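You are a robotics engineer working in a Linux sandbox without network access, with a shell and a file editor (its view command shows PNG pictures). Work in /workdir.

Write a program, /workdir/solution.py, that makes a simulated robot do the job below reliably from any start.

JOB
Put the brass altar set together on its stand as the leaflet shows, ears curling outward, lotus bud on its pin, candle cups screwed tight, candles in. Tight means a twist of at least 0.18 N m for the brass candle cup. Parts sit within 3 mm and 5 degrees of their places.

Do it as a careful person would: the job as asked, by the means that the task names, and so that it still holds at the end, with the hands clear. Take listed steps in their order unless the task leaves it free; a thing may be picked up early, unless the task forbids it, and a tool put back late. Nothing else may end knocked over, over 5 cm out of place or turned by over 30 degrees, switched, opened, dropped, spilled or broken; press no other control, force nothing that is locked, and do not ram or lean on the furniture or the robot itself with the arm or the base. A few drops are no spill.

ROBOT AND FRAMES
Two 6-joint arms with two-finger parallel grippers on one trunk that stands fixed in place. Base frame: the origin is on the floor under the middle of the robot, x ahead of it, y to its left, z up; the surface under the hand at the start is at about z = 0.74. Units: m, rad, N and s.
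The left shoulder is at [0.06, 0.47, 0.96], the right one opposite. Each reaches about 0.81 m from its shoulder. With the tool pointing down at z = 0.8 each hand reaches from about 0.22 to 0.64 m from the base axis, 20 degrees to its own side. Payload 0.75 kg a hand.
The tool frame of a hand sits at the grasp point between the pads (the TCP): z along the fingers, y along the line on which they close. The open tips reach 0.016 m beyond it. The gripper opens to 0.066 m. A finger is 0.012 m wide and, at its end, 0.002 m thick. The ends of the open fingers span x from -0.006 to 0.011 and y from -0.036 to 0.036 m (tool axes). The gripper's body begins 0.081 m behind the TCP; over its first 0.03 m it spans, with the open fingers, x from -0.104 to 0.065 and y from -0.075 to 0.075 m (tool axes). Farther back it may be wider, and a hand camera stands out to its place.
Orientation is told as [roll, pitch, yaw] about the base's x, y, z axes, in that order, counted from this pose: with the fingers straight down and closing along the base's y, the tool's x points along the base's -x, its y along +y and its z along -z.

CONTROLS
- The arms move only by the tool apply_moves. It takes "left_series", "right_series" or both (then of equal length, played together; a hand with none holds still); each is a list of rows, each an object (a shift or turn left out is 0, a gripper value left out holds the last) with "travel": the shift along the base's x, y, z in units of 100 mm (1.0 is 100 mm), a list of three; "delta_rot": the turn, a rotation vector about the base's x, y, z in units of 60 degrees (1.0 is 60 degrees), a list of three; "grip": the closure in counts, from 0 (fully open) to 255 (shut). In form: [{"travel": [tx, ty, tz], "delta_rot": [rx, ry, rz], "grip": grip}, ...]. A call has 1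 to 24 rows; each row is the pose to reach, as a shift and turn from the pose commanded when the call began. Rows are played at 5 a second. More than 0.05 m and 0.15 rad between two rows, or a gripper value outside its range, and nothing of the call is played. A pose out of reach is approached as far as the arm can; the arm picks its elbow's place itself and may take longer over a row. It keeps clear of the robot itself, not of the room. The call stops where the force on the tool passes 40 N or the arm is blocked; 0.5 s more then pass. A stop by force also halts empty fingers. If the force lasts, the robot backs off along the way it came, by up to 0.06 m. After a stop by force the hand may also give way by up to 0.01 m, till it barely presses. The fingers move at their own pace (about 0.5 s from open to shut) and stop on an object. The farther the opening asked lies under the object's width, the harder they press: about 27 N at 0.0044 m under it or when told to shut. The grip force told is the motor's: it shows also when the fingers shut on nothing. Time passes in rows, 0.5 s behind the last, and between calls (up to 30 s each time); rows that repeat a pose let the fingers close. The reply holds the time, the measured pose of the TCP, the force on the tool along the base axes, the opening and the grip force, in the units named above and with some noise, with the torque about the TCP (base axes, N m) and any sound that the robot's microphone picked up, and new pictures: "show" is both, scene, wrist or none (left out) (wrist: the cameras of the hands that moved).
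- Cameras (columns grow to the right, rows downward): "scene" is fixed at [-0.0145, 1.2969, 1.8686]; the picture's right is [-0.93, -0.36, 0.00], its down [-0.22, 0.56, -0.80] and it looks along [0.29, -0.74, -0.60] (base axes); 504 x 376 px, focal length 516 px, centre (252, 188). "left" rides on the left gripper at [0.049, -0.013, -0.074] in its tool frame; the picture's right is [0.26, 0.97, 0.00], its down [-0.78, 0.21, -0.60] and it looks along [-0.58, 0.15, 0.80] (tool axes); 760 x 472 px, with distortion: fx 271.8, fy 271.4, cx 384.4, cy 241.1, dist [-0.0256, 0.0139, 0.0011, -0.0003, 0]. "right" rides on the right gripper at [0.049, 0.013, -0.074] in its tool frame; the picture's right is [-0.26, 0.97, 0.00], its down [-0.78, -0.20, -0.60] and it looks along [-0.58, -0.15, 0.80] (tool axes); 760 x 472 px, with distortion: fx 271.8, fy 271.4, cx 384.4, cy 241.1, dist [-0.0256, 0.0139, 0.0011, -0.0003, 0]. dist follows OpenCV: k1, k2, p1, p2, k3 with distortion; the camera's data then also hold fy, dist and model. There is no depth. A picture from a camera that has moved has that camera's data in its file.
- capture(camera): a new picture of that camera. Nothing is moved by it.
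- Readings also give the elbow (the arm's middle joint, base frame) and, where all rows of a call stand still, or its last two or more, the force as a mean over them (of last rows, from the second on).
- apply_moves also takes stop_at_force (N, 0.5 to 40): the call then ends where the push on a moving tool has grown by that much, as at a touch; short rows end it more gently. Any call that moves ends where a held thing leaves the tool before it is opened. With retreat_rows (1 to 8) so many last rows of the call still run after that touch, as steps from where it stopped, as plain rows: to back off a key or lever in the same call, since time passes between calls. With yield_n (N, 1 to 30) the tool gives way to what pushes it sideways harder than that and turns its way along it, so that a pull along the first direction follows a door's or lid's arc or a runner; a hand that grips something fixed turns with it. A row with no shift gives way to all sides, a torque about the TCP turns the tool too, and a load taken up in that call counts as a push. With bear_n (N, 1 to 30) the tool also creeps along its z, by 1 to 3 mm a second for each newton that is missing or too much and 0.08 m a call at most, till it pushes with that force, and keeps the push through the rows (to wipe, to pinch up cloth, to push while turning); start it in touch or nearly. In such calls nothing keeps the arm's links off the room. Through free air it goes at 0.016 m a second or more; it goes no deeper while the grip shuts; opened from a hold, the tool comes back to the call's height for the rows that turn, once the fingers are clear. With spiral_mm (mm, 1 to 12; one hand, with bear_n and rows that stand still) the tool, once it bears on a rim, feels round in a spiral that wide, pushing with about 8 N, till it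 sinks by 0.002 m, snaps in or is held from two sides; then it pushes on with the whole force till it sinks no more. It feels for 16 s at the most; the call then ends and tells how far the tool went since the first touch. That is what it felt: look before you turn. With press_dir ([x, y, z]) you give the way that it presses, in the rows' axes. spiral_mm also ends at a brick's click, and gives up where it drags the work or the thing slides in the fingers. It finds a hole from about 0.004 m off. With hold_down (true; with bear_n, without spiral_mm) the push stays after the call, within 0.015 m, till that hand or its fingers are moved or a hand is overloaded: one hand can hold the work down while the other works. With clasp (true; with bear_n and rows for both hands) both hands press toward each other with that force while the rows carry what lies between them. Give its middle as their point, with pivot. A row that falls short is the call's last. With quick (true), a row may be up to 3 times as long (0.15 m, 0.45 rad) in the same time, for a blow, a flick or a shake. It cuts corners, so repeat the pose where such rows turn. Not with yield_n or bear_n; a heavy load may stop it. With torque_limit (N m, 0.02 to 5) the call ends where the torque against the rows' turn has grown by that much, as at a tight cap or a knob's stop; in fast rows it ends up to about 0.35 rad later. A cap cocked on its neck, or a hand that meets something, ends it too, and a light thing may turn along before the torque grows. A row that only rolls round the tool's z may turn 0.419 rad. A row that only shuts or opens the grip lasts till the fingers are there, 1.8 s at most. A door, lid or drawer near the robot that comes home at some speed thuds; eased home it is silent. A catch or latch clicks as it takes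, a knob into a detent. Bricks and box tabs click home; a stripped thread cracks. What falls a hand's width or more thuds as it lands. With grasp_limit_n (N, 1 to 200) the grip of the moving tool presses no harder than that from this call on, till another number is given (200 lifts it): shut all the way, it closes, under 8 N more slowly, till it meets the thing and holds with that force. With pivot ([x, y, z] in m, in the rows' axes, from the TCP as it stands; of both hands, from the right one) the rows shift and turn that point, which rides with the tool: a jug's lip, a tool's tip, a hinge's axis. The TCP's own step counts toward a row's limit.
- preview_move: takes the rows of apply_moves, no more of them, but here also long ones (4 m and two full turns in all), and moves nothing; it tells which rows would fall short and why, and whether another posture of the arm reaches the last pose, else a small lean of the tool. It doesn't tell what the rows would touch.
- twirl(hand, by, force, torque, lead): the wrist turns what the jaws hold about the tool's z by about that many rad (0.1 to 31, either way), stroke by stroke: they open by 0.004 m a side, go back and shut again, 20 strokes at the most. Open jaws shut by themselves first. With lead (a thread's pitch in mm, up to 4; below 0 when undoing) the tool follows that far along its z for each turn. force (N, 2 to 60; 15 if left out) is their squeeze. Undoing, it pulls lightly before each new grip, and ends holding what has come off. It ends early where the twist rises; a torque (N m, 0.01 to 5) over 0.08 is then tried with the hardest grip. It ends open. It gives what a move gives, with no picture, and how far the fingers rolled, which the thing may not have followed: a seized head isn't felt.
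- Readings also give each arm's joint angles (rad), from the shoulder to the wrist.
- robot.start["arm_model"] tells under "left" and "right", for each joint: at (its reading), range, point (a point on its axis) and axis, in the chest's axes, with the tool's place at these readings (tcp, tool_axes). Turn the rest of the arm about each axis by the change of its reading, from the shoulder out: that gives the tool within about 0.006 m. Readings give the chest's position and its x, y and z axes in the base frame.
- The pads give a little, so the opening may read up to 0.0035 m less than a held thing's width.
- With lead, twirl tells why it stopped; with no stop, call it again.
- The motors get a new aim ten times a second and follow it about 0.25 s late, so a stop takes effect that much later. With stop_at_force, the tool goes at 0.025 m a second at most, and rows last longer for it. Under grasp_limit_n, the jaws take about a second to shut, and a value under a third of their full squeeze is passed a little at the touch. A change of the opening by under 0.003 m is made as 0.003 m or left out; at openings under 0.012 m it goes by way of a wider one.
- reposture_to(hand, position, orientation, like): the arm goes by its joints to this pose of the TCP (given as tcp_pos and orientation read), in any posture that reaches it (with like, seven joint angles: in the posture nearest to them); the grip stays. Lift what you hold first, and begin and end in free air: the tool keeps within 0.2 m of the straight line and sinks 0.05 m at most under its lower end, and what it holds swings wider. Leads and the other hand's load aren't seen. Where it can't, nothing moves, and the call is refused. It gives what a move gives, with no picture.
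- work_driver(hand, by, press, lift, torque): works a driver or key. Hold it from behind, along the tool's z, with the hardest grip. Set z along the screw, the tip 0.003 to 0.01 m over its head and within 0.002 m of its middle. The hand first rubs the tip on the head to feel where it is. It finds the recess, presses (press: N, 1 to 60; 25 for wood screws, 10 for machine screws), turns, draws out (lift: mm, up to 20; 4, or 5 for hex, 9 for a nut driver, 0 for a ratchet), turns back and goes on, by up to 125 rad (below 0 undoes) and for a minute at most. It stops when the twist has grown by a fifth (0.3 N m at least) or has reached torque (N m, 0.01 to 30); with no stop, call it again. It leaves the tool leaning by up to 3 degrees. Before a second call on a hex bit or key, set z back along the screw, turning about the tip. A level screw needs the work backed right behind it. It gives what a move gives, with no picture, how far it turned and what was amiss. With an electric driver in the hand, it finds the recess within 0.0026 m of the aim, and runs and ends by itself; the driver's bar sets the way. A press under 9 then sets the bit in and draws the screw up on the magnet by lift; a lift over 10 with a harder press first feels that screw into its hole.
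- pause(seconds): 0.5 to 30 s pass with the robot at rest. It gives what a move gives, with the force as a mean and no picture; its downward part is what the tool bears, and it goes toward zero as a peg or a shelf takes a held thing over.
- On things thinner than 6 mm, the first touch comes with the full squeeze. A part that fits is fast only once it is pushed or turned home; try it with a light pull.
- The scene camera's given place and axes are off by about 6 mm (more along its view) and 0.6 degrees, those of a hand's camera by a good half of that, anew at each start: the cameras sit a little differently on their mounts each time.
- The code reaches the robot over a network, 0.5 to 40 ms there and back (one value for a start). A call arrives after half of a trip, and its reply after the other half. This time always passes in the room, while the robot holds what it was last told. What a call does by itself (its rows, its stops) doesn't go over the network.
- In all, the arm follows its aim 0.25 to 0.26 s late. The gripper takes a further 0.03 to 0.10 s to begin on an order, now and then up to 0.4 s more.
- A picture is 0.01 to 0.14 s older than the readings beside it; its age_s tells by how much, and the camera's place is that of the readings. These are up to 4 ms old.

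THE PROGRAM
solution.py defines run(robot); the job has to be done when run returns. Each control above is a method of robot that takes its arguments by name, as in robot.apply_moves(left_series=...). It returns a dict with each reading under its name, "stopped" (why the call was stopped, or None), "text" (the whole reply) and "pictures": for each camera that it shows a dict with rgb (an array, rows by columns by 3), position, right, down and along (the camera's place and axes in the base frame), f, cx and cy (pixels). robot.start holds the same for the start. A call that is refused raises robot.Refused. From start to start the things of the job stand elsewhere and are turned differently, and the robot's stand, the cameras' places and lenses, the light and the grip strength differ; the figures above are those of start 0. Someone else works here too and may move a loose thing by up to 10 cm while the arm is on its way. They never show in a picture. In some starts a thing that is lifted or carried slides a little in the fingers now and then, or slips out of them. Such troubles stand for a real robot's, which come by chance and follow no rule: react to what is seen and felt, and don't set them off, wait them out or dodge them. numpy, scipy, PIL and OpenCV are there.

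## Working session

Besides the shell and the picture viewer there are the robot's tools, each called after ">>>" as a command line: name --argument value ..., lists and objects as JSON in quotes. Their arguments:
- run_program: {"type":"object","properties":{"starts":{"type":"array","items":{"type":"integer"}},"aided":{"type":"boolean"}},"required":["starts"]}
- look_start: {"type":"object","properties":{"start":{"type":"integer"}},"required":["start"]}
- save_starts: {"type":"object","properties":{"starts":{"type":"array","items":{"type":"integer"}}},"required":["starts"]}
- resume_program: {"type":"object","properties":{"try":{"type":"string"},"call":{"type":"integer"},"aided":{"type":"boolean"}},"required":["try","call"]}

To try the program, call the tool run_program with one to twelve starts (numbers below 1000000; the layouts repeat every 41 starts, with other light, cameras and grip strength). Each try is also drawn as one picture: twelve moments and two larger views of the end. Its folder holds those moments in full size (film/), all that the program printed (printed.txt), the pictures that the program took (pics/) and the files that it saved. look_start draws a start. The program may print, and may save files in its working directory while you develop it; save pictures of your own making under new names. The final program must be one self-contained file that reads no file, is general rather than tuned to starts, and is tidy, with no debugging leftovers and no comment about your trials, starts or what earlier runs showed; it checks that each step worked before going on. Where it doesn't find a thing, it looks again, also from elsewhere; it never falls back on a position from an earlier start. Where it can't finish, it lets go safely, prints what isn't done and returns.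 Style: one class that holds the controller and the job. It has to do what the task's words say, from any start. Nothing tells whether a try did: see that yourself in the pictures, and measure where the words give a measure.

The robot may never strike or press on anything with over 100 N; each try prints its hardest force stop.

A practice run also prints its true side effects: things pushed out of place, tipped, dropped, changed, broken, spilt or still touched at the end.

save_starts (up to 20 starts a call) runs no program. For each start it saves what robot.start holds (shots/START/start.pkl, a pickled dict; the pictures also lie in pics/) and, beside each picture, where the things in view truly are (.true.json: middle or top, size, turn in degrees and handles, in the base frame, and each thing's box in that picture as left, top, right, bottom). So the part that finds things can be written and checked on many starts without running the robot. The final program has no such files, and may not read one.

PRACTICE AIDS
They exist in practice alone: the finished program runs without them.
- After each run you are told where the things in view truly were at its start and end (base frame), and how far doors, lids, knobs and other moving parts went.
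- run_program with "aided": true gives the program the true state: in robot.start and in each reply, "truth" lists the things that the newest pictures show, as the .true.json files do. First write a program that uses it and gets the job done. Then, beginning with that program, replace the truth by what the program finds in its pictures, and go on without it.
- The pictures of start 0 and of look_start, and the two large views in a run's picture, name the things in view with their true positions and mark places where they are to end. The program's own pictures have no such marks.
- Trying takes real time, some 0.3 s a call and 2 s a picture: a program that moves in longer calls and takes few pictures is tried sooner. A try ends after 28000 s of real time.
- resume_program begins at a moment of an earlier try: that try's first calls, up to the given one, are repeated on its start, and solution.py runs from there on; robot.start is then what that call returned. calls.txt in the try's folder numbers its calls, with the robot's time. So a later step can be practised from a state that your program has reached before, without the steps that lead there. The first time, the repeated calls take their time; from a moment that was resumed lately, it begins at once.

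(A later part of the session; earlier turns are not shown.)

>>> run_program --starts '[1]' --aided true

```text
start 1: the program ran to its end; ended at 541 s after 538 calls; force stops 0; side effects: none; picture: runs/014_start1/film.png
truly, at the start (base frame, m): brass bell piece middle [0.553, 0.244, 0.755], turned -31.0 degrees; brass vase piece middle [0.395, -0.309, 0.763], turned -50.0 degrees; brass drip pan middle [0.462, 0.276, 0.747], turned 14.0 degrees; brass neck piece middle [0.588, -0.033, 0.752], turned -19.0 degrees; red altar candle middle [0.245, -0.249, 0.775], turned -84.0 degrees; brass censer ear middle [0.283, -0.175, 0.748], turned -76.0 degrees; brass bell piece middle [0.575, -0.406, 0.755], turned 80.0 degrees; brass vase piece middle [0.4, 0.201, 0.763], turned -72.0 degrees; brass drip pan middle [0.492, -0.437, 0.747], turned 70.0 degrees; brass neck piece middle [0.35, -0.133, 0.752], turned 5.0 degrees; red altar candle middle [0.249, -0.293, 0.775], turned -84.0 degrees; brass censer ear middle [0.262, -0.412, 0.774], turned -84.0 degrees; brass censer pot middle [0.295, 0.257, 0.777], turned -76.0 degrees; brass censer lid middle [0.342, -0.045, 0.765], turned 0.0 degrees; brass lotus bud middle [0.592, -0.153, 0.758], turned 1.0 degrees; brass candle cup middle [0.316, 0.063, 0.757], turned -166.0 degrees
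truly, at the end (base frame, m): brass bell piece middle [0.48, 0.094, 0.791], turned 14.0 degrees; brass vase piece middle [0.48, -0.175, 0.828], turned 17.0 degrees; brass drip pan middle [0.481, 0.094, 0.858], turned -8.0 degrees; brass neck piece middle [0.48, -0.175, 0.878], turned -35.0 degrees; red altar candle middle [0.245, -0.249, 0.775], turned -84.0 degrees; brass censer ear middle [0.283, -0.175, 0.748], turned -76.0 degrees; brass bell piece middle [0.48, -0.175, 0.791], turned 116.0 degrees; brass vase piece middle [0.481, 0.094, 0.828], turned -76.0 degrees; brass drip pan middle [0.48, -0.175, 0.858], turned 144.0 degrees; brass neck piece middle [0.481, 0.095, 0.878], turned -20.0 degrees; red altar candle middle [0.249, -0.293, 0.775], turned -84.0 degrees; brass censer ear middle [0.262, -0.412, 0.774], turned -84.0 degrees; brass censer pot middle [0.295, 0.257, 0.777], turned -76.0 degrees; brass censer lid middle [0.342, -0.045, 0.765], turned 0.0 degrees; brass lotus bud middle [0.592, -0.153, 0.758], turned 1.0 degrees; brass candle cup middle [0.316, 0.063, 0.757], turned -166.0 degrees
  swing #516 right q [ 42  35  68 -15  48  25] miss [ 0.1  0.1  0.1  0.4 -0.6 -0.2]
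    swing #517 right q [ 42  15  98 -22  37  38] miss [-0.   0.5 -0.   0.2 -0.1  0. ]
    swing #518 right q [ 42  15  98 -22  37  38] miss [-0.   0.  -0.2 -0.4  0.4 -0. ]
  look #519 neck sup 0.40 n199 sur 0.6 step [ 0.1  0.   0.2  0.2 -1.1  0.1] | stand 0.66 0.9 | at [ 473.9 -178.8  180.4] lean 1.4 true [ 479. -174.] z[179. 204.] tilt 1 yaw -35.0 
    glide #520 z 189.6 err [-0.1 -0.3 -0.4 -0.1 -0.   0.2] F [-1.7 -1.4 -0.6] lags -1.17/0.93 -0.26/0.44
  look #521 neck sup 0.45 n198 sur 0.1 step [ 0.1  0.  -0.1 -0.1 -0.  -0.1] | stand 0.67 0.8 | at [ 473.7 -180.7  169.3] lean 0.3 true [ 479. -175.] z[168. 193.] tilt 1 yaw -35.0 
    glide #522 z 183.7 err [-0.2 -0.2 -0.6 -0.2  0.2  0.1] F [1.2 1.2 1.5] lags -1.24/0.93 -0.18/0.46
    glide #523 z 180.7 err [-0.1  0.3 -0.2 -0.2  0.2  0.1] F [0.4 0.5 2.3] lags -1.24/0.93 -0.18/0.46
    glide #524 z 177.7 err [ 0.3  0.6 -1.4 -0.2  0.1  0. ] F [ 0.7 -0.4  1.8] lags -1.24/0.93 -0.18/0.46
    glide #525 z 174.7 err [-0.2  0.2 -0.6 -0.1 -0.   0.1] F [ 5.5  4.  -1.6] lags -1.24/0.93 -0.18/0.46
    glide #526 z 166.7 err [ 0.4 -0.5 -2.   0.2 -0.1 -0.1] F [0.7 1.  1.4] lags -1.24/0.93 -0.18/0.46
    glide #527 z 158.7 err [ 0.3  0.2 -0.7  0.1 -0.1 -0. ] F [1.  1.5 2.6] lags -1.24/0.93 -0.18/0.46
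    glide #528 z 155.7 err [ 0.2 -0.  -0.3  0.2 -0.  -0.2] F [0.8 0.4 1.4] lags -1.24/0.93 -0.18/0.46
    glide #529 z 152.7 err [ 0.1 -0.   1.   0.2 -0.2 -0.4] F [1.9 1.8 2.3] lags -1.24/0.93 -0.18/0.46
    glide #530 z 149.7 err [ 0.2 -0.1  0.2  0.1 -0.  -0.2] F [1.2 1.8 1.1] lags -1.24/0.93 -0.18/0.46
    glide #531 z 146.7 err [ 0.3  0.   0.3  0.2 -0.1 -0.2] F [2.1 1.1 1.6] lags -1.24/0.93 -0.18/0.46
    glide #532 z 143.7 err [ 0.8 -0.1  2.3  0.2 -0.4 -0.2] F [0.1 0.6 5.7] lags -1.24/0.93 -0.18/0.46
    glide #533 z 140.7 err [ 1.4  0.4  5.2  0.3 -0.7 -0.1] F [-2.6 -1.3  9.8] lags -1.24/0.93 -0.18/0.46
    glide #534 z 145.8 err [-0.1 -0.2  0.4  0.   0.1  0.1] F [-1.   0.1  2.9] lags -1.24/0.93 -0.18/0.46
    grip #535 open 38.7 force 0.0
    glide #536 z 167.7 err [-0.3  1.3  2.3 -0.  -0.  -0.2] F [ 3.9  2.6 -1.8] lags -1.18/0.92 0.12/0.46
    glide #537 z 193.9 err [-0.8 -1.7  0.   0.3 -0.4  0.1] F [ 3.9  2.8 -1. ] lags -0.85/0.90 -0.49/0.45
  look #538 neck sup 0.48 n157 sur 1.1 step [-0.6  0.   0.9 -0.1 -3.   0. ] | stand 0.64 1.0 | at [ 474.8 -180.3  127.5] lean 3.5 true [ 480. -175.] z[126. 150.] tilt 0 yaw -35.0 
CK #538 t=541 end
```

```bash
cd /workdir; grep -v "glide\|swing" runs/014_start1/printed.txt | cut -c1-215 | sed 's/  */ /g' | head -100
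```

```text
CK #35 t=38 bell
PICK bell left at [554.5 238.1] cost 1.4 tilt 58 head -61 -> seat [478.2 89.1]
 grip #40 open 62.1 force 0.1
 look #42 bell sup 0.46 n147 sur 1.8 step [-0.8 -2.3 -0.6 -0.1 -0. 0.3] | stand | at [553.8 236.4 -0. ] lean 0.0 true [553. 244.] z[ 0. 30.] tilt 0 yaw -31.0 
 look #44 bell sup 0.47 n181 sur 2.6 step [ 0. -0.4 -0.8 0.5 0.5 0.4] | stand 0.63 1.3 | at [554. 236.9 -0.1] lean 0.0 true [553. 244.] z[ 0. 30.] tilt 0 yaw -31.0 
 grip #47 open 44.8 force 32.5
 look #50 bell sup 0.48 n163 sur 1.6 step [ 0.9 0.5 0.7 -0.6 -1.2 0.3] | stand 0.41 1.4 | at [552.6 238.7 38.2] lean 0.2 true [551. 245.] z[37. 67.] tilt 1 yaw -31.0 
 look #56 bell sup 0.47 n161 sur 0.7 step [ 0.2 -0.3 0.1 0.2 -0.4 0.3] | stand 0.40 0.9 | at [479.3 89.5 183.6] lean 0.5 true [478. 96.] z[179. 210.] tilt 1 yaw 14.0 
 look #58 bell sup 0.46 n160 sur 0.5 step [ 0.1 -0.2 0. -0.2 -0.1 0.3] | stand 0.47 1.8 | at [476.9 89. 170.5] lean 0.3 true [476. 95.] z[167. 198.] tilt 1 yaw 14.0 
 look #64 bell sup 0.47 n162 sur 0.4 step [ 0. 0.1 -0.1 0. -0.4 0.5] | stand 0.49 0.4 | at [480. 88.5 166.7] lean 0.9 true [479. 95.] z[164. 194.] tilt 0 yaw 13.0 
 look #71 bell sup 0.55 n204 sur 1.8 step [-0.1 -0. -0.3 -1.2 -3.6 0.2] | stand 0.40 0.5 | at [478.3 89.4 170.2] lean 3.5 true [477. 96.] z[165. 200.] tilt 5 yaw 13.0 
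 grip #96 open 60.8 force 0.1
 look #99 bell sup 0.54 n101 sur 1.3 step [-1.3 0. -1.8 -0.6 -1.4 0. ] | stand 0.53 2.8 | at [479.2 88.2 36.4] lean 1.8 true [480. 94.] z[36. 66.] tilt 0 yaw 14.0 
CK #99 t=118 bell
PICK bell right at [ 567.5 -414.8] cost 1.4 tilt 58 head -23 -> seat [ 474.1 -180.9]
 grip #109 open 62.1 force 0.1
 look #111 bell sup 0.48 n149 sur 2.4 step [ 2. -3.1 2.7 -0.3 -0.1 0.1] | stand 0.00 0.0 | at [ 569. -415.4 -0. ] lean 0.0 true [ 575. -406.] z[ 0. 30.] tilt 0 yaw 80.0 bad pan:0.35
 look #113 bell sup 0.51 n157 sur 1.0 step [-1.2 0.6 0.2 0.2 -0.1 0.1] | stand 0.00 0.0 | at [ 568.3 -414.7 -0. ] lean 0.0 true [ 575. -406.] z[ 0. 30.] tilt 0 yaw 80.0 
 grip #118 open 44.5 force 33.2
 look #121 bell sup 0.46 n168 sur 1.1 step [ 0.2 -0. 1.8 0.2 -1.1 -0. ] | stand 0.00 0.0 | at [ 564.7 -416.2 37.1] lean 0.3 true [ 572. -408.] z[36. 67.] tilt 1 yaw 80.0 
 look #125 bell sup 0.50 n166 sur 1.1 step [ 0.5 0.4 0.2 0.7 -0.8 0.5] | stand 0.42 1.1 | at [ 474.9 -182.2 181.2] lean 0.9 true [ 479. -177.] z[178. 209.] tilt 1 yaw 117.0 
 look #127 bell sup 0.52 n165 sur 0.3 step [ 0.2 0.1 -0. -0.1 -0.1 -0.2] | stand 0.41 0.6 | at [ 475. -181.8 172.9] lean 0.5 true [ 479. -177.] z[170. 201.] tilt 1 yaw 116.0 
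 look #138 bell sup 0.49 n166 sur 0.5 step [-0. 0. -0. 0.3 -0.9 0.3] | stand 0.35 2.9 | at [ 473.6 -179. 168.4] lean 0.8 true [ 478. -174.] z[167. 198.] tilt 1 yaw 117.0 
 grip #161 open 60.5 force 0.0
 look #164 bell sup 0.53 n104 sur 1.5 step [-1.4 -0.7 -1.5 -0. -2.4 0. ] | stand 0.53 1.5 | at [ 475.5 -180.2 36.3] lean 3.0 true [ 480. -175.] z[36. 66.] tilt 0 yaw 116.0 
CK #164 t=183 vase
PICK vase left at [399.8 197.1] cost 0.3 tilt 12 head -38 -> seat [478.1 89.1]
 grip #172 open 50.6 force 0.0
 look #174 vase sup 0.50 n184 sur 1.4 step [-0.6 -0.3 0.5 -0.2 0.5 -0.3] | stand 0.54 0.7 | at [399.4 196.7 0. ] lean 0.0 true [400. 201.] z[ 0. 45.] tilt 0 yaw -72.0 bad cup:0.32
 look #176 vase sup 0.54 n231 sur 1.7 step [-0.4 0.4 0.4 -0.4 0.5 -0.4] | stand 0.55 1.0 | at [399.4 197. 0. ] lean 0.1 true [400. 201.] z[ 0. 45.] tilt 0 yaw -72.0 
 grip #181 open 33.0 force 32.7
 look #184 vase sup 0.51 n239 sur 1.0 step [-0.7 0.2 1.5 -0.4 -0.6 -0. ] | stand 0.51 0.7 | at [397.7 198.6 44.8] lean 0.5 true [399. 202.] z[43. 88.] tilt 0 yaw -72.0 bad cup:0.28
 look #188 vase sup 0.43 n239 sur 1.4 step [-0.1 -0.1 -1. 0.4 1.1 -0.5] | stand 0.62 1.4 | at [478.7 88.4 178. ] lean 1.2 true [482. 93.] z[177. 222.] tilt 1 yaw -80.0 
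 look #190 vase sup 0.46 n232 sur 0.5 step [ 0.1 -0.1 -0.3 0. 0.2 -0.8] | stand 0.61 1.0 | at [478.4 90.8 167.4] lean 0.5 true [481. 96.] z[166. 212.] tilt 1 yaw -79.0 
 look #206 vase sup 0.46 n234 sur 0.4 step [-0.2 0.1 -0.1 0.2 0.4 -0.3] | stand 0.60 1.1 | at [477.6 89.3 169.6] lean 0.3 true [480. 95.] z[169. 214.] tilt 0 yaw -78.0 
 look #213 vase sup 0.45 n233 sur 0.3 step [ 0. 0.1 -0.1 0.3 0.1 -0.3] | stand 0.60 0.7 | at [479.6 88.7 170.1] lean 0.3 true [482. 94.] z[170. 215.] tilt 1 yaw -78.0 
 look #225 vase sup 0.46 n240 sur 1.2 step [-0.7 0.4 0.1 0.7 1. -0. ] | stand 0.60 0.8 | at [475.2 88.5 169.4] lean 1.0 true [478. 94.] z[169. 214.] tilt 1 yaw -77.0 
 look #235 vase sup 0.43 n237 sur 1.5 step [-0.6 0.7 0.1 1.5 1.4 -0.2] | stand 0.59 0.9 | at [479.9 91.4 166.7] lean 2.0 true [483. 96.] z[166. 212.] tilt 2 yaw -76.0 
 grip #255 open 49.0 force 0.0
 look #258 vase sup 0.48 n174 sur 0.8 step [-0.9 -0. 0.2 0.3 1.8 -0. ] | stand 0.61 1.0 | at [477.8 89. 66.5] lean 1.2 true [481. 94.] z[ 66. 111.] tilt 0 yaw -76.0 
CK #258 t=272 vase
PICK vase right at [ 386.9 -313.9] cost 0.5 tilt 12 head -30 -> seat [ 474. -180.7]
 grip #265 open 50.6 force 0.1
 look #267 vase sup 0.54 n192 sur 1.2 step [ 0.5 -1.1 -0. 0.3 0.3 -0. ] | stand 0.38 1.9 | at [ 387.4 -315. 0. ] lean 0.0 true [ 395. -309.] z[ 0. 45.] tilt 0 yaw -50.0 
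 look #269 vase sup 0.58 n231 sur 1.2 step [0. 0.5 0.1 0.4 0.4 0.1] | stand 0.31 3.6 | at [ 387.4 -314.5 0. ] lean 0.0 true [ 395. -309.] z[ 0. 45.] tilt 0 yaw -50.0 bad stand:0.31
 grip #272 open 33.3 force 33.1
 look #275 vase sup 0.49 n251 sur 0.7 step [ 0.4 0. 0.8 0.2 -0.5 0.7] | stand 0.32 2.9 | at [ 386.2 -313.5 44.9] lean 0.4 true [ 394. -308.] z[43. 88.] tilt 0 yaw -50.0 bad stand:0.32
 look #280 vase sup 0.41 n251 sur 0.8 step [-0.4 -0.2 0.4 0. -0.3 0. ] | stand 0.63 1.3 | at [ 474.3 -181.3 180. ] lean 0.2 true [ 482. -175.] z[178. 223.] tilt 0 yaw 16.0 
 look #282 vase sup 0.44 n252 sur 0.5 step [-0.3 -0.1 0.2 -0. 0.1 0.2] | stand 0.63 1.0 | at [ 471.9 -182.1 170.5] lean 0.0 true [ 480. -176.] z[168. 214.] tilt 1 yaw 16.0 
 look #288 vase sup 0.39 n250 sur 1.8 step [-0.5 -0.4 -0.3 -2. 2.6 -0.1] | stand 0.63 0.9 | at [ 472.4 -181.3 169.7] lean 3.0 true [ 481. -175.] z[167. 215.] tilt 4 yaw 16.0 
 grip #309 open 49.0 force 0.2
 look #312 vase sup 0.53 n186 sur 0.7 step [-0.9 -0.2 0.7 0.3 -0. 0. ] | stand 0.64 1.2 | at [ 473.5 -180.9 68.1] lean 0.3 true [ 480. -175.] z[ 66. 111.] tilt 0 yaw 17.0 
CK #312 t=322 pan
PICK pan left at [461.8 272.3] cost 0.3 tilt 12 head -23 -> seat [477.9 89.3]
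 grip #318 open 65.9 force 0.1
 look #320 pan sup 0.40 n342 sur 2.6 step [ 0.5 -0.4 1.8 0.1 -0.5 -0.1] | stand 0.44 0.2 | at [462.1 271.3 0.1] lean 0.0 true [462. 276.] z[ 0. 15.] tilt 0 yaw 14.0 
 look #322 pan sup 0.47 n412 sur 1.5 step [-0. 0.3 0.8 0. -0.2 -0. ] | stand 0.42 0.7 | at [462.1 271.2 0.1] lean 0.0 true [462. 276.] z[ 0. 15.] tilt 0 yaw 14.0 
 grip #326 open 57.0 force 33.5
 look #329 pan sup 0.47 n423 sur 0.4 step [ 0.5 -0.3 0. -0.4 -0.4 -0.2] | stand 0.45 1.9 | at [464.3 271.5 45.4] lean 0.5 true [463. 277.] z[45. 60.] tilt 0 yaw 14.0 
 look #333 pan sup 0.49 n426 sur 0.7 step [ 0.2 -0. 0.1 -0. -0.6 0.7] | stand 0.64 0.7 | at [479. 90.7 181.6] lean 0.7 true [481. 96.] z[180. 196.] tilt 1 yaw -8.0 
 look #335 pan sup 0.50 n430 sur 0.3 step [-0. 0.1 0.1 0.2 -0.2 0.2] | stand 0.64 1.3 | at [476.5 90.6 170.8] lean 0.6 true [478. 96.] z[169. 185.] tilt 1 yaw -8.0 
 look #342 pan sup 0.49 n428 sur 0.2 step [-0. 0. -0. 0.2 0.2 -0.1] | stand 0.63 1.0 | at [479.2 88.7 173.1] lean 0.1 true [481. 94.] z[171. 188.] tilt 1 yaw -9.0 
 grip #358 open 65.9 force 0.1
 look #361 pan sup 0.54 n316 sur 0.7 step [-0.1 0.6 1.2 0.2 0.1 -0. ] | stand 0.61 1.3 | at [478.4 89.3 112.8] lean 0.7 true [481. 94.] z[111. 126.] tilt 0 yaw -8.0 
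CK #361 t=371 pan
PICK pan right at [ 482.8 -444.3] cost 0.4 tilt 12 head -37 -> seat [ 473.8 -180.6]
 grip #368 open 65.9 force 0.0
 look #370 pan sup 0.53 n357 sur 2.7 step [-0.2 0.3 2.1 -0.3 -0.7 -0. ] | stand 0.00 0.0 | at [ 482.4 -443.8 0. ] lean 0.0 true [ 492. -437.] z[ 0. 15.] tilt 0 yaw 70.0 
 look #372 pan sup 0.57 n428 sur 1.1 step [ 0.3 -0.3 0.1 -0.3 -0.4 0.1] | stand 0.00 0.0 | at [ 482.6 -443.9 0. ] lean 0.0 true [ 492. -437.] z[ 0. 15.] tilt 0 yaw 70.0 
 grip #375 open 57.0 force 33.1
 look #378 pan sup 0.55 n439 sur 1.3 step [ 1.8 -1.4 -0.3 -0.5 -0.4 -0. ] | stand 0.00 0.0 | at [ 481.8 -444.5 44.1] lean 0.5 true [ 491. -437.] z[43. 59.] tilt 1 yaw 70.0 
 look #383 pan sup 0.45 n444 sur 0.5 step [-0.1 -0.2 0. -0.2 0.1 -0.6] | stand 0.64 1.1 | at [ 475.3 -182.1 179.5] lean 0.4 true [ 482. -177.] z[178. 194.] tilt 1 yaw 143.0 
 look #385 pan sup 0.42 n443 sur 0.2 step [-0.1 -0.1 0.1 -0.1 0.1 -0.1] | stand 0.64 1.0 | at [ 473.4 -182. 171.2] lean 0.2 true [ 480. -177.] z[169. 186.] tilt 1 yaw 144.0 
 grip #400 open 65.9 force 0.1
 look #403 pan sup 0.49 n330 sur 0.5 step [-0. -0. 0.5 -0.3 -1.2 0. ] | stand 0.63 0.8 | at [ 473.9 -180.1 112.4] lean 1.4 true [ 480. -175.] z[111. 126.] tilt 0 yaw 144.0 
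CK #403 t=411 neck
PICK neck right at [ 344.7 -136.6] cost 1.7 tilt 58 head 99 -> seat [477.9 89.3]
 grip #409 open 40.0 force 0.1
 look #411 neck sup 0.50 n172 sur 1.3 step [-0.5 1.9 -0. 0.2 -0.1 0.3] | stand 0.45 3.0 | at [ 344.1 -134.8 -0. ] lean 0.0 true [ 350. -133.] z[ 0. 24.] tilt 0 yaw 5.0 bad cup:0.33 cup:0.33
 look #413 neck sup 0.54 n221 sur 0.9 step [-0.3 -0.4 -0. 0.6 -0.1 -0.2] | stand 0.53 1.4 | at [ 343.8 -135.2 -0. ] lean 0.0 true [ 350. -133.] z[ 0. 24.] tilt 0 yaw 5.0 bad cup:0.32
 grip #417 open 22.7 force 33.0
 look #420 neck sup 0.56 n171 sur 0.5 step [ 0.3 -0.7 -0.2 -0.4 0.4 -0.1] | stand 0.52 2.0 | at [ 344.5 -136.6 42.6] lean 1.0 true [ 351. -133.] z[42. 66.] tilt 0 yaw 5.0 bad cup:0.34
 look #427 neck sup 0.45 n167 sur 0.8 step [-0.3 -0.2 -0.1 -0.6 0.6 -0. ] | stand 0.45 1.8 | at [480.3 88.8 182.8] lean 0.5 true [483. 94.] z[181. 205.] tilt 1 yaw -13.0 
 look #429 neck sup 0.48 n167 sur 1.0 step [-0.4 -0.2 -0.1 -0.6 0.8 0. ] | stand 0.52 0.9 | at [481.2 87.4 167.7] lean 1.1 true [484. 93.] z[166. 190.] tilt 1 yaw -13.0 
 look #439 neck sup 0.44 n174 sur 0.5 step [ 0.1 -0. 0.2 -0.8 0.1 0. ] | stand 0.64 1.0 | at [476.6 88.2 162.2] lean 0.9 true [479. 93.] z[160. 185.] tilt 1 yaw -14.0 
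 look #444 neck sup 0.48 n174 sur 0.3 step [-0.1 0. -0.1 0.2 0.1 0.2] | stand 0.56 0.4 | at [479.5 88.4 169.3] lean 0.2 true [482. 94.] z[167. 192.] tilt 2 yaw -15.0 
 look #452 neck sup 0.45 n171 sur 0.6 step [ 0. 0.2 0.2 -1. 0.3 0.1] | stand 0.48 0.5 | at [476.8 89.4 171.4] lean 0.5 true [479. 94.] z[169. 194.] tilt 1 yaw -15.0 
 look #461 neck sup 0.51 n170 sur 0.6 step [-0.1 0.2 -0.1 1. 0.1 0.2] | stand 0.51 0.8 | at [478.5 91.2 169.2] lean 1.0 true [481. 96.] z[167. 193.] tilt 4 yaw -16.0 
 look #471 neck sup 0.42 n172 sur 1.5 step [ 0. -0.6 0.5 -2.5 -0.2 -0.3] | stand 0.50 1.5 | at [478.6 89.2 172. ] lean 2.0 true [481. 94.] z[170. 195.] tilt 3 yaw -18.0 
 look #478 neck sup 0.43 n173 sur 0.6 step [ 0.1 -0.2 -0. -1.1 0.2 -0.1] | stand 0.47 0.7 | at [480.2 92.2 173.7] lean 0.9 true [483. 97.] z[172. 196.] tilt 1 yaw -18.0 
 grip #493 open 38.7 force 0.1
 look #496 neck sup 0.54 n157 sur 1.3 step [ 0.2 -1.9 -0.6 -1.3 -0.2 -0. ] | stand 0.47 0.5 | at [478.4 90.3 127.3] lean 1.0 true [481. 95.] z[126. 150.] tilt 0 yaw -20.0 
CK #496 t=500 neck
PICK neck right at [584.4 -40.4] cost 2.3 tilt 30 head 29 -> seat [ 473.8 -180.7]
 grip #502 open 38.7 force 0.1
 look #504 neck sup 0.59 n178 sur 0.8 step [ 0.7 -0.5 -0.1 0.2 -0.2 0.2] | stand 0.68 2.0 | at [585.1 -40.9 -0. ] lean 0.0 true [588. -33.] z[ 0. 24.] tilt 0 yaw -19.0 
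 look #506 neck sup 0.58 n217 sur 0.4 step [-0.2 -0.1 0.1 -0. 0.1 -0.1] | stand 0.68 2.2 | at [584.9 -41.1 -0. ] lean 0.0 true [588. -33.] z[ 0. 24.] tilt 0 yaw -19.0 bad bud:0.34
 grip #511 open 22.7 force 32.8
 look #514 neck sup 0.53 n201 sur 0.5 step [ 0.2 -0.2 0.7 -0.1 -0.3 0.1] | stand 0.68 0.7 | at [588. -39.9 46.3] lean 0.8 true [591. -33.] z[45. 70.] tilt 1 yaw -19.0 
 look #519 neck sup 0.40 n199 sur 0.6 step [ 0.1 0. 0.2 0.2 -1.1 0.1] | stand 0.66 0.9 | at [ 473.9 -178.8 180.4] lean 1.4 true [ 479. -174.] z[179. 204.] tilt 1 yaw -35.0 
```

```bash
cd /workdir; awk '/#5[6-9]|#[6-9][0-9] |#18[89]|#19[0-9]|#2[0-5][0-9]|#42[7-9]|#4[3-9][0-9]/' runs/014_start1/printed.txt | grep -v swing | awk '{n=$2; sub("#","",n); n+=0; if((n>=56&&n<=80)||(n>=188&&n<=244)||(n>=427&&n<=484)) print}' | sed 's/  */ /g; s/lags.*//; s/step.*| at/at/; s/glide //' | cut -c1-150
```

```text
 look #56 bell sup 0.47 n161 sur 0.7 at [479.3 89.5 183.6] lean 0.5 true [478. 96.] z[179. 210.] tilt 1 yaw 14.0 
 #57 z 189.4 err [-1.3 -0. 1.2 -0.1 0. -0.2] F [ 0.3 -0.9 -1.1] 
 look #58 bell sup 0.46 n160 sur 0.5 at [476.9 89. 170.5] lean 0.3 true [476. 95.] z[167. 198.] tilt 1 yaw 14.0 
 #59 z 183.4 err [-0.8 -1.4 1. -0.4 0.1 -0.1] F [ 0.5 -1. -0.6] 
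 #60 z 183.4 err [ 0.8 -0.3 0.8 -0.4 -0.2 0.1] F [-0.1 -0.4 -0.7] 
 #61 z 180.4 err [ 0.7 0.4 2.4 -0.1 -0.1 0.3] F [0.9 0.9 0.7] 
 #62 z 177.4 err [ 1.5 0.1 4.2 -0.1 -0.2 0.1] F [0. 0.3 2.9] 
 #63 z 189.4 err [ 1.7 -0.9 -3.6 0.8 -0.1 -0.5] F [ 0.5 -0.3 -6.1] 
 look #64 bell sup 0.47 n162 sur 0.4 at [480. 88.5 166.7] lean 0.9 true [479. 95.] z[164. 194.] tilt 0 yaw 13.0 
 #65 z 183.6 err [ 2.2 1.5 1.6 -0. 0.2 0.2] F [ 3.6 -4.2 -4.3] 
 #66 z 183.6 err [ 1.3 2.9 0.2 -0.1 -0.2 0.5] F [ 1.4 -0.6 -0.2] 
 #67 z 183.6 err [ 0.5 0.6 -0.5 0.4 -0.1 0. ] F [-3. 3.1 -1.3] 
 #68 z 180.6 err [ 0.3 -0.4 2.4 -0.1 -0.2 -0.1] F [ 1.1 -1.2 0.6] 
 #69 z 177.6 err [ 1.3 -0.3 4.2 -0.3 -0.4 -0.2] F [ 2.4 -0.9 0.9] 
 #70 z 189.6 err [-1.5 0.4 -0.2 0.3 0.3 -0.2] F [ 0.1 -0.5 -5.8] 
 look #71 bell sup 0.55 n204 sur 1.8 at [478.3 89.4 170.2] lean 3.5 true [477. 96.] z[165. 200.] tilt 5 yaw 13.0 
 #72 z 184.1 err [-2.3 -1.7 0.1 -0.2 -0.4 -0.5] F [-3.1 2.7 -0.9] 
 #73 z 184.1 err [-1.1 -0.3 -1.1 0.2 0.2 -0.1] F [-1.6 3.2 -1.9] 
 #74 z 184.1 err [ 0.4 0.5 0.2 -0.1 0.1 0.4] F [-0.3 0.5 -3.8] 
 #75 z 181.1 err [ 0.5 0.4 0.6 -0.4 -0.1 0.3] F [ 0.4 -0.8 -1.2] 
 #76 z 178.1 err [ 1.3 -0.2 1.3 -0.1 -0.4 0. ] F [ 0.1 0.5 -0.5] 
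 #77 z 175.1 err [ 0.5 0.2 1.8 -0.1 -0.1 0.2] F [-0.7 0.3 -1.3] 
 #78 z 167.1 err [ 0.9 -0.7 1.4 -0.3 -0.2 0. ] F [ 0.2 -0.2 -0.6] 
 #79 z 159.1 err [ 0.8 -0.5 2.2 -0.3 -0.3 0.1] F [-0.7 -0.2 -0.6] 
 #80 z 151.1 err [ 0.3 -0.7 1.4 -0.4 -0.3 -0. ] F [-0.4 -0.5 -1.7] 
 look #188 vase sup 0.43 n239 sur 1.4 at [478.7 88.4 178. ] lean 1.2 true [482. 93.] z[177. 222.] tilt 1 yaw -80.0 
 #189 z 202.1 err [ 0.3 1.5 -2. 0.5 0.2 0. ] F [ 6. -6.1 -2.2] 
 look #190 vase sup 0.46 n232 sur 0.5 at [478.4 90.8 167.4] lean 0.5 true [481. 96.] z[166. 212.] tilt 1 yaw -79.0 
 #191 z 196.4 err [-0.3 0. -0.5 -0.1 -0. -0.2] F [ 6.1 -6.2 -2.1] 
 #192 z 193.4 err [ 0. 0.5 -0.6 -0.1 -0.1 0.3] F [-0.4 1.6 -0.4] 
 #193 z 190.4 err [ 0. -0.2 1.1 -0.2 -0.1 0.3] F [-2.4 1.5 -0.8] 
 #194 z 187.4 err [-0.3 0.5 -0.4 -0.2 -0.1 0.3] F [-0.1 -0.1 0.2] 
 #195 z 179.4 err [ 0. -0.1 1.2 -0.1 -0. 0.4] F [ 0.8 -0.1 -0.1] 
 #196 z 171.4 err [-0.2 0.1 0.7 -0.1 0. 0.4] F [-0.3 -1.5 0.1] 
 #197 z 163.4 err [-0.7 0.2 0.8 -0.2 -0. 0.4] F [ 0.3 -1. 0.5] 
 #198 z 155.4 err [-0.5 0.4 2.2 -0.2 -0. 0.4] F [-0.5 -0.9 -0.6] 
 #199 z 147.4 err [-0.3 0.3 1.6 -0.1 -0.1 0.3] F [ 0.9 -1.1 0. ] 
 #200 z 139.4 err [-0. -0.2 2.4 0. -0. 0.1] F [0.3 0.5 0.4] 
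 #201 z 131.4 err [-0.1 -0.1 2.9 -0.1 -0.1 0.1] F [0. 0.4 0.1] 
 #202 z 123.4 err [-0.3 -0.1 2.7 -0.1 -0. 0.1] F [ 0.6 -0.9 -0.9] 
 #203 z 115.4 err [ 0.2 -0.1 2. -0.1 0. 0.1] F [-0.4 1. 0.3] 
 #204 z 107.4 err [ 0.2 -0.2 3.1 0.2 0.2 0.1] F [-4.1 2. 1.2] 
 #205 z 202.4 err [-0.4 0.2 0.1 -0.1 0.1 0.1] F [ 0.9 -0.8 -5.7] 
 look #206 vase sup 0.46 n234 sur 0.4 at [477.6 89.3 169.6] lean 0.3 true [480. 95.] z[169. 214.] tilt 0 yaw -78.0 
 #207 z 196.5 err [ 0.1 0.1 0.4 -0. -0.1 0.4] F [ 6.3 -5.7 -1.5] 
 #208 z 193.5 err [-1.2 -0.3 1.5 -0.1 0.2 -0.2] F [ 0.5 -0.7 -0.6] 
 #209 z 190.5 err [-0.5 -0.3 1.6 -0.2 0.1 -0.1] F [-1.2 0.2 -1.5] 
 #210 z 187.5 err [-0.3 -0.7 2.1 -0.1 0.1 -0.2] F [-0.1 0.9 -0.1] 
 #211 z 179.5 err [-0.9 -0.1 3.7 -0.1 0.1 -0.2] F [0.3 0. 0.7] 
 #212 z 202.5 err [ 0.1 -0.8 0.3 0.1 0. -0. ] F [ 1.1 -1.4 -4.5] 
 look #213 vase sup 0.45 n233 sur 0.3 at [479.6 88.7 170.1] lean 0.3 true [482. 94.] z[170. 215.] tilt 1 yaw -78.0 
 #214 z 196.6 err [ 0.2 1.6 -0.2 -0. -0.2 -0. ] F [ 7. -6.1 -1.5] 
 #215 z 196.6 err [ 0.7 0.3 1.3 -0.2 -0.1 0. ] F [-5.4 4.8 -3.5] 
 #216 z 196.6 err [-0.2 0.6 -1.1 0.1 0.3 0.1] F [-3.6 3.5 -3.6] 
 #217 z 193.6 err [-0.7 -0.1 -0.7 0.1 0.1 -0.1] F [ 4.2 -4.1 -1.2] 
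 #218 z 190.6 err [-1.3 -0.7 -0.3 0. -0.1 -0.2] F [-0.1 -1.4 -0.3] 
 #219 z 187.6 err [-1.3 -0.3 0.7 0.1 0. 0.1] F [ 1.2 -0.3 -0.8] 
 #220 z 179.6 err [-0.9 -0.6 2.3 0.2 0.1 0.1] F [-0.9 1. 0.2] 
 #221 z 171.6 err [-0.6 -0.8 2.7 0. 0.3 0. ] F [-2.9 2.3 1.7] 
 #222 z 163.6 err [-1.1 -0.5 2.9 -0.1 0.2 -0. ] F [-3.3 2.4 2.9] 
 #223 z 155.6 err [-1.1 -0.3 3.1 -0.1 0.1 -0. ] F [-2.4 2. 1.3] 
 #224 z 202.6 err [-0.8 -1.1 -0.5 -0.1 0.1 -0. ] F [ 1.4 -0.7 -4.5] 
 look #225 vase sup 0.46 n240 sur 1.2 at [475.2 88.5 169.4] lean 1.0 true [478. 94.] z[169. 214.] tilt 1 yaw -77.0 
 #226 z 196.5 err [-1.2 0.5 1.9 0.2 0.2 -0.2] F [ 6.7 -4.8 -2.5] 
 #227 z 196.5 err [ 0.1 0.8 1.6 -0. -0.2 0.2] F [-1. 0.9 -0.7] 
 #228 z 196.5 err [-0.4 -0.1 0.2 -0.1 0. 0.1] F [-4.2 3.1 -2.3] 
 #229 z 193.5 err [ 0.7 -0.9 0.5 -0.4 -0.3 0.1] F [-0.4 -0.4 -0.2] 
 #230 z 190.5 err [ 0.8 -0.7 -0.4 -0.1 -0.2 -0.3] F [ 0.3 0.1 -1. ] 
 #231 z 187.5 err [ 0.9 -0.6 1.6 -0.1 -0.2 -0.3] F [-2. 0.6 -0.5] 
 #232 z 179.5 err [ 1.5 -0.8 -0.6 0. -0.1 -0.2] F [-0.6 -0.2 0. ] 
 #233 z 171.5 err [ 1.4 -0.8 4.5 -0.2 -0.2 -0.1] F [-0.4 1.4 4.5] 
 #234 z 202.5 err [ 2.1 -0.4 -3.4 0.1 0.1 -0.1] F [ 1.5 -0.6 -4.6] 
 look #235 vase sup 0.43 n237 sur 1.5 at [479.9 91.4 166.7] lean 2.0 true [483. 96.] z[166. 212.] tilt 2 yaw -76.0 
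 #236 z 196.4 err [-0.4 -1.1 0.4 0. 0. 0. ] F [ 6. -4.5 -2.2] 
 #237 z 193.4 err [-0.2 -0.2 0.7 0. -0. 0. ] F [ 4. -2.9 -1.3] 
 #238 z 190.4 err [-0.9 -0.6 -0.8 -0.1 -0.2 -0.1] F [ 0.8 0.5 -1.5] 
 #239 z 187.4 err [-0.6 -1. 0.9 -0.1 -0.2 -0.1] F [-1.6 1.2 -0.5] 
 #240 z 179.4 err [ 0.1 -1.5 0.2 -0.1 -0.1 -0.1] F [ 0.8 0.3 -0.1] 
 #241 z 171.4 err [ 0.1 -1.8 0.6 -0.2 -0.1 -0.1] F [-0.2 0.3 -0.8] 
 #242 z 163.4 err [ 0.1 -1.4 1. -0.1 -0. -0.1] F [-0.1 -0.8 0. ] 
 #243 z 155.4 err [ 0.2 -2. 1.2 -0. 0.1 -0.2] F [-1.8 -0.2 0.9] 
 #244 z 147.4 err [-0.1 -0.8 2.3 -0.2 -0.1 -0.1] F [ 0. -1.2 0. ] 
 look #427 neck sup 0.45 n167 sur 0.8 at [480.3 88.8 182.8] lean 0.5 true [483. 94.] z[181. 205.] tilt 1 yaw -13.0 
 #428 z 190.7 err [ 3.3 -1.4 -1.7 -0.3 -0.1 -0.3] F [1.8 0.7 1.5] 
 look #429 neck sup 0.48 n167 sur 1.0 at [481.2 87.4 167.7] lean 1.1 true [484. 93.] z[166. 190.] tilt 1 yaw -13.0 
 #430 z 184.8 err [ 1.3 -1.5 -1.1 -0. -0. -0.3] F [ 6.4 4.8 -1.4] 
 #431 z 184.8 err [-1.2 -0. 0.5 -0.2 0. 0.2] F [-4.8 -5.3 -0.5] 
 #432 z 184.8 err [ 0.1 1. 1.9 0. -0.3 0.1] F [-3.7 -4.1 0.9] 
 #433 z 181.8 err [-0.7 -0.1 -1.3 0.2 -0. -0.1] F [1.3 1.1 0.5] 
 #434 z 178.8 err [-0.6 -0.2 -1. -0. -0. -0.1] F [-6.2 -4.5 0. ] 
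 #435 z 175.8 err [-0.6 0.4 1.2 0.1 -0.1 0. ] F [-4.6 -4.6 0.9] 
 #436 z 167.8 err [-0.6 -0.4 1.8 0.3 -0.2 -0.2] F [2.7 3.6 1.2] 
 #437 z 159.8 err [-1. 0.5 3.1 0.5 -0.3 0.1] F [-2. -2.1 1.2] 
 #438 z 190.8 err [-1.6 -0.9 -7.1 -0.1 0.4 0.2] F [ 0.3 0. -3.4] 
 look #439 neck sup 0.44 n174 sur 0.5 at [476.6 88.2 162.2] lean 0.9 true [479. 93.] z[160. 185.] tilt 1 yaw -14.0 
 #440 z 184.6 err [-0.1 -0.1 -0.6 -0.1 -0.3 0.4] F [ 5.2 4.8 -2.6] 
 #441 z 181.6 err [-0.7 -0.6 -3.4 0.2 0.3 -0.5] F [3.7 5.8 1.5] 
 #442 z 178.6 err [-0.2 0. 3.5 0.2 -0.4 0.2] F [-5.2 -4. 0.2] 
 #443 z 190.6 err [-0.3 -0.3 -1. -0.2 0.2 -0.3] F [ 0.9 0.6 -2.9] 
 look #444 neck sup 0.48 n174 sur 0.3 at [479.5 88.4 169.3] lean 0.2 true [482. 94.] z[167. 192.] tilt 2 yaw -15.0 
 #445 z 184.7 err [ 1.9 1.2 1.1 0.3 -0.4 -0.3] F [0.8 0.1 1.6] 
 #446 z 184.7 err [-1.3 -0. -2.4 -0.6 0.5 0.2] F [ 1.6 0.9 -2.1] 
 #447 z 184.7 err [-0.8 0.4 -1.9 -0.2 0.3 0.1] F [ 4.2 5. -1.4] 
 #448 z 181.7 err [-2.4 -0.5 -4.9 -0.2 0.4 0.1] F [ 5.2 5.9 -1.5] 
 #449 z 178.7 err [-1.6 0.7 1.4 -0. -0. 0.1] F [-6.7 -7.6 -1.2] 
 #450 z 175.7 err [-1.6 1.1 3.5 0.5 -0.2 0.3] F [ 0.2 -0.9 2.4] 
 #451 z 190.7 err [ 0. -0.1 1.2 0.5 -0. 0.2] F [ 0.2 0.2 -3.2] 
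 look #452 neck sup 0.45 n171 sur 0.6 at [476.8 89.4 171.4] lean 0.5 true [479. 94.] z[169. 194.] tilt 1 yaw -15.0 
 #453 z 184.5 err [-0.5 -1.3 -2.2 -0. 0. -0.1] F [4.9 4.8 2.5] 
 #454 z 184.5 err [ 0.8 -1.5 -0.7 -0.3 -0.2 -0.3] F [-3.2 -3.2 -0.6] 
 #455 z 184.5 err [ 1. 1.1 6. 0.6 -0.7 0.2] F [-4.6 -4.8 -0.2] 
 #456 z 181.5 err [-0. -0.8 -0.2 0. -0.2 -0. ] F [1. 1.2 1.7] 
 #457 z 178.5 err [ 0.9 0.5 1.9 0.2 -0.5 0.2] F [-2.5 -3.7 1.1] 
 #458 z 175.5 err [ 0.4 -0. 0.7 -0. -0.2 -0.2] F [2.5 2.7 1.2] 
 #459 z 167.5 err [ 0.5 0. 3.9 0.3 -0.4 -0.2] F [1.8 3.5 2.8] 
 #460 z 190.5 err [ 0.5 0.3 -0.3 0.1 0.1 0.1] F [ 0. 0.8 -3.8] 
 look #461 neck sup 0.51 n170 sur 0.6 at [478.5 91.2 169.2] lean 1.0 true [481. 96.] z[167. 193.] tilt 4 yaw -16.0 
 #462 z 184.7 err [ 1.9 -2.3 0.4 -0.2 -0.2 0.1] F [0.9 0.7 0.6] 
 #463 z 184.7 err [ 1.5 -0.4 -0.6 -0.1 0. -0.4] F [-4.9 -4.1 0.6] 
 #464 z 184.7 err [-0.2 -0.3 -1.6 -0.3 0.3 0.1] F [ 5.1 5. -3.1] 
 #465 z 181.7 err [-0.2 -0.5 -1.5 -0. 0.1 -0.1] F [1.9 1.4 0.8] 
 #466 z 178.7 err [ 0.2 0.4 0.2 -0.1 0.2 0. ] F [ -9.2 -10.3 1.4] 
 #467 z 175.7 err [ 0.2 0.3 -0.6 0. 0. -0.2] F [2.2 1.1 0.7] 
 #468 z 167.7 err [-0.3 0.5 0.6 0.2 -0.1 -0. ] F [ 1.5 -0.4 0.5] 
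 #469 z 159.7 err [ 0.2 0.5 3.8 0.2 -0.1 0. ] F [-4.1 -5.6 4.5] 
 #470 z 190.7 err [ 0.4 2.2 2.1 0.4 -0.3 -0.3] F [ 0.7 1.2 -2.6] 
 look #471 neck sup 0.42 n172 sur 1.5 at [478.6 89.2 172. ] lean 2.0 true [481. 94.] z[170. 195.] tilt 3 yaw -18.0 
 #472 z 184.1 err [-2. -1.8 -0.5 -0.1 0.2 0.2] F [0.7 2.1 0.5] 
 #473 z 184.1 err [ 0.2 -0.1 1.9 -0. -0.3 0.2] F [-4.6 -5.5 0.6] 
 #474 z 184.1 err [-0.2 0.2 -1.1 0.1 0.1 -0.2] F [1.4 0.2 1.9] 
 #475 z 181.1 err [ 0.4 0.9 1. 0.1 0.1 -0.3] F [-5.6 -4.5 0.8] 
 #476 z 178.1 err [-0.5 1.6 3.1 0.1 -0.3 0.1] F [1.2 1. 2.6] 
 #477 z 190.1 err [-0.3 1.1 2.9 0.3 -0.4 0.2] F [-3.7 -2.2 -0.9] 
 look #478 neck sup 0.43 n173 sur 0.6 at [480.2 92.2 173.7] lean 0.9 true [483. 97.] z[172. 196.] tilt 1 yaw -18.0 
 #479 z 184.0 err [-2.3 -0.5 -0.4 -0.1 -0.1 0. ] F [-1.2 0. 1.1] 
 #480 z 184.0 err [ 0.8 0.9 1.4 -0.3 -0. -0. ] F [-4.1 -4.4 2. ] 
 #481 z 184.0 err [ 1. 1.2 2.3 0. -0.2 0.1] F [ 4.9 4.4 -2.2] 
 #482 z 181.0 err [-2.4 -1.2 -5.9 0.1 0.4 0. ] F [3.9 3.7 0.4] 
 #483 z 178.0 err [-1.6 -0.7 -3.1 0. 0.3 0.1] F [-4.4 -5.1 -0.3] 
 #484 z 175.0 err [-1.4 -0.3 -2.5 -0. 0.4 0.2] F [-5.5 -5. 1.3] 
```

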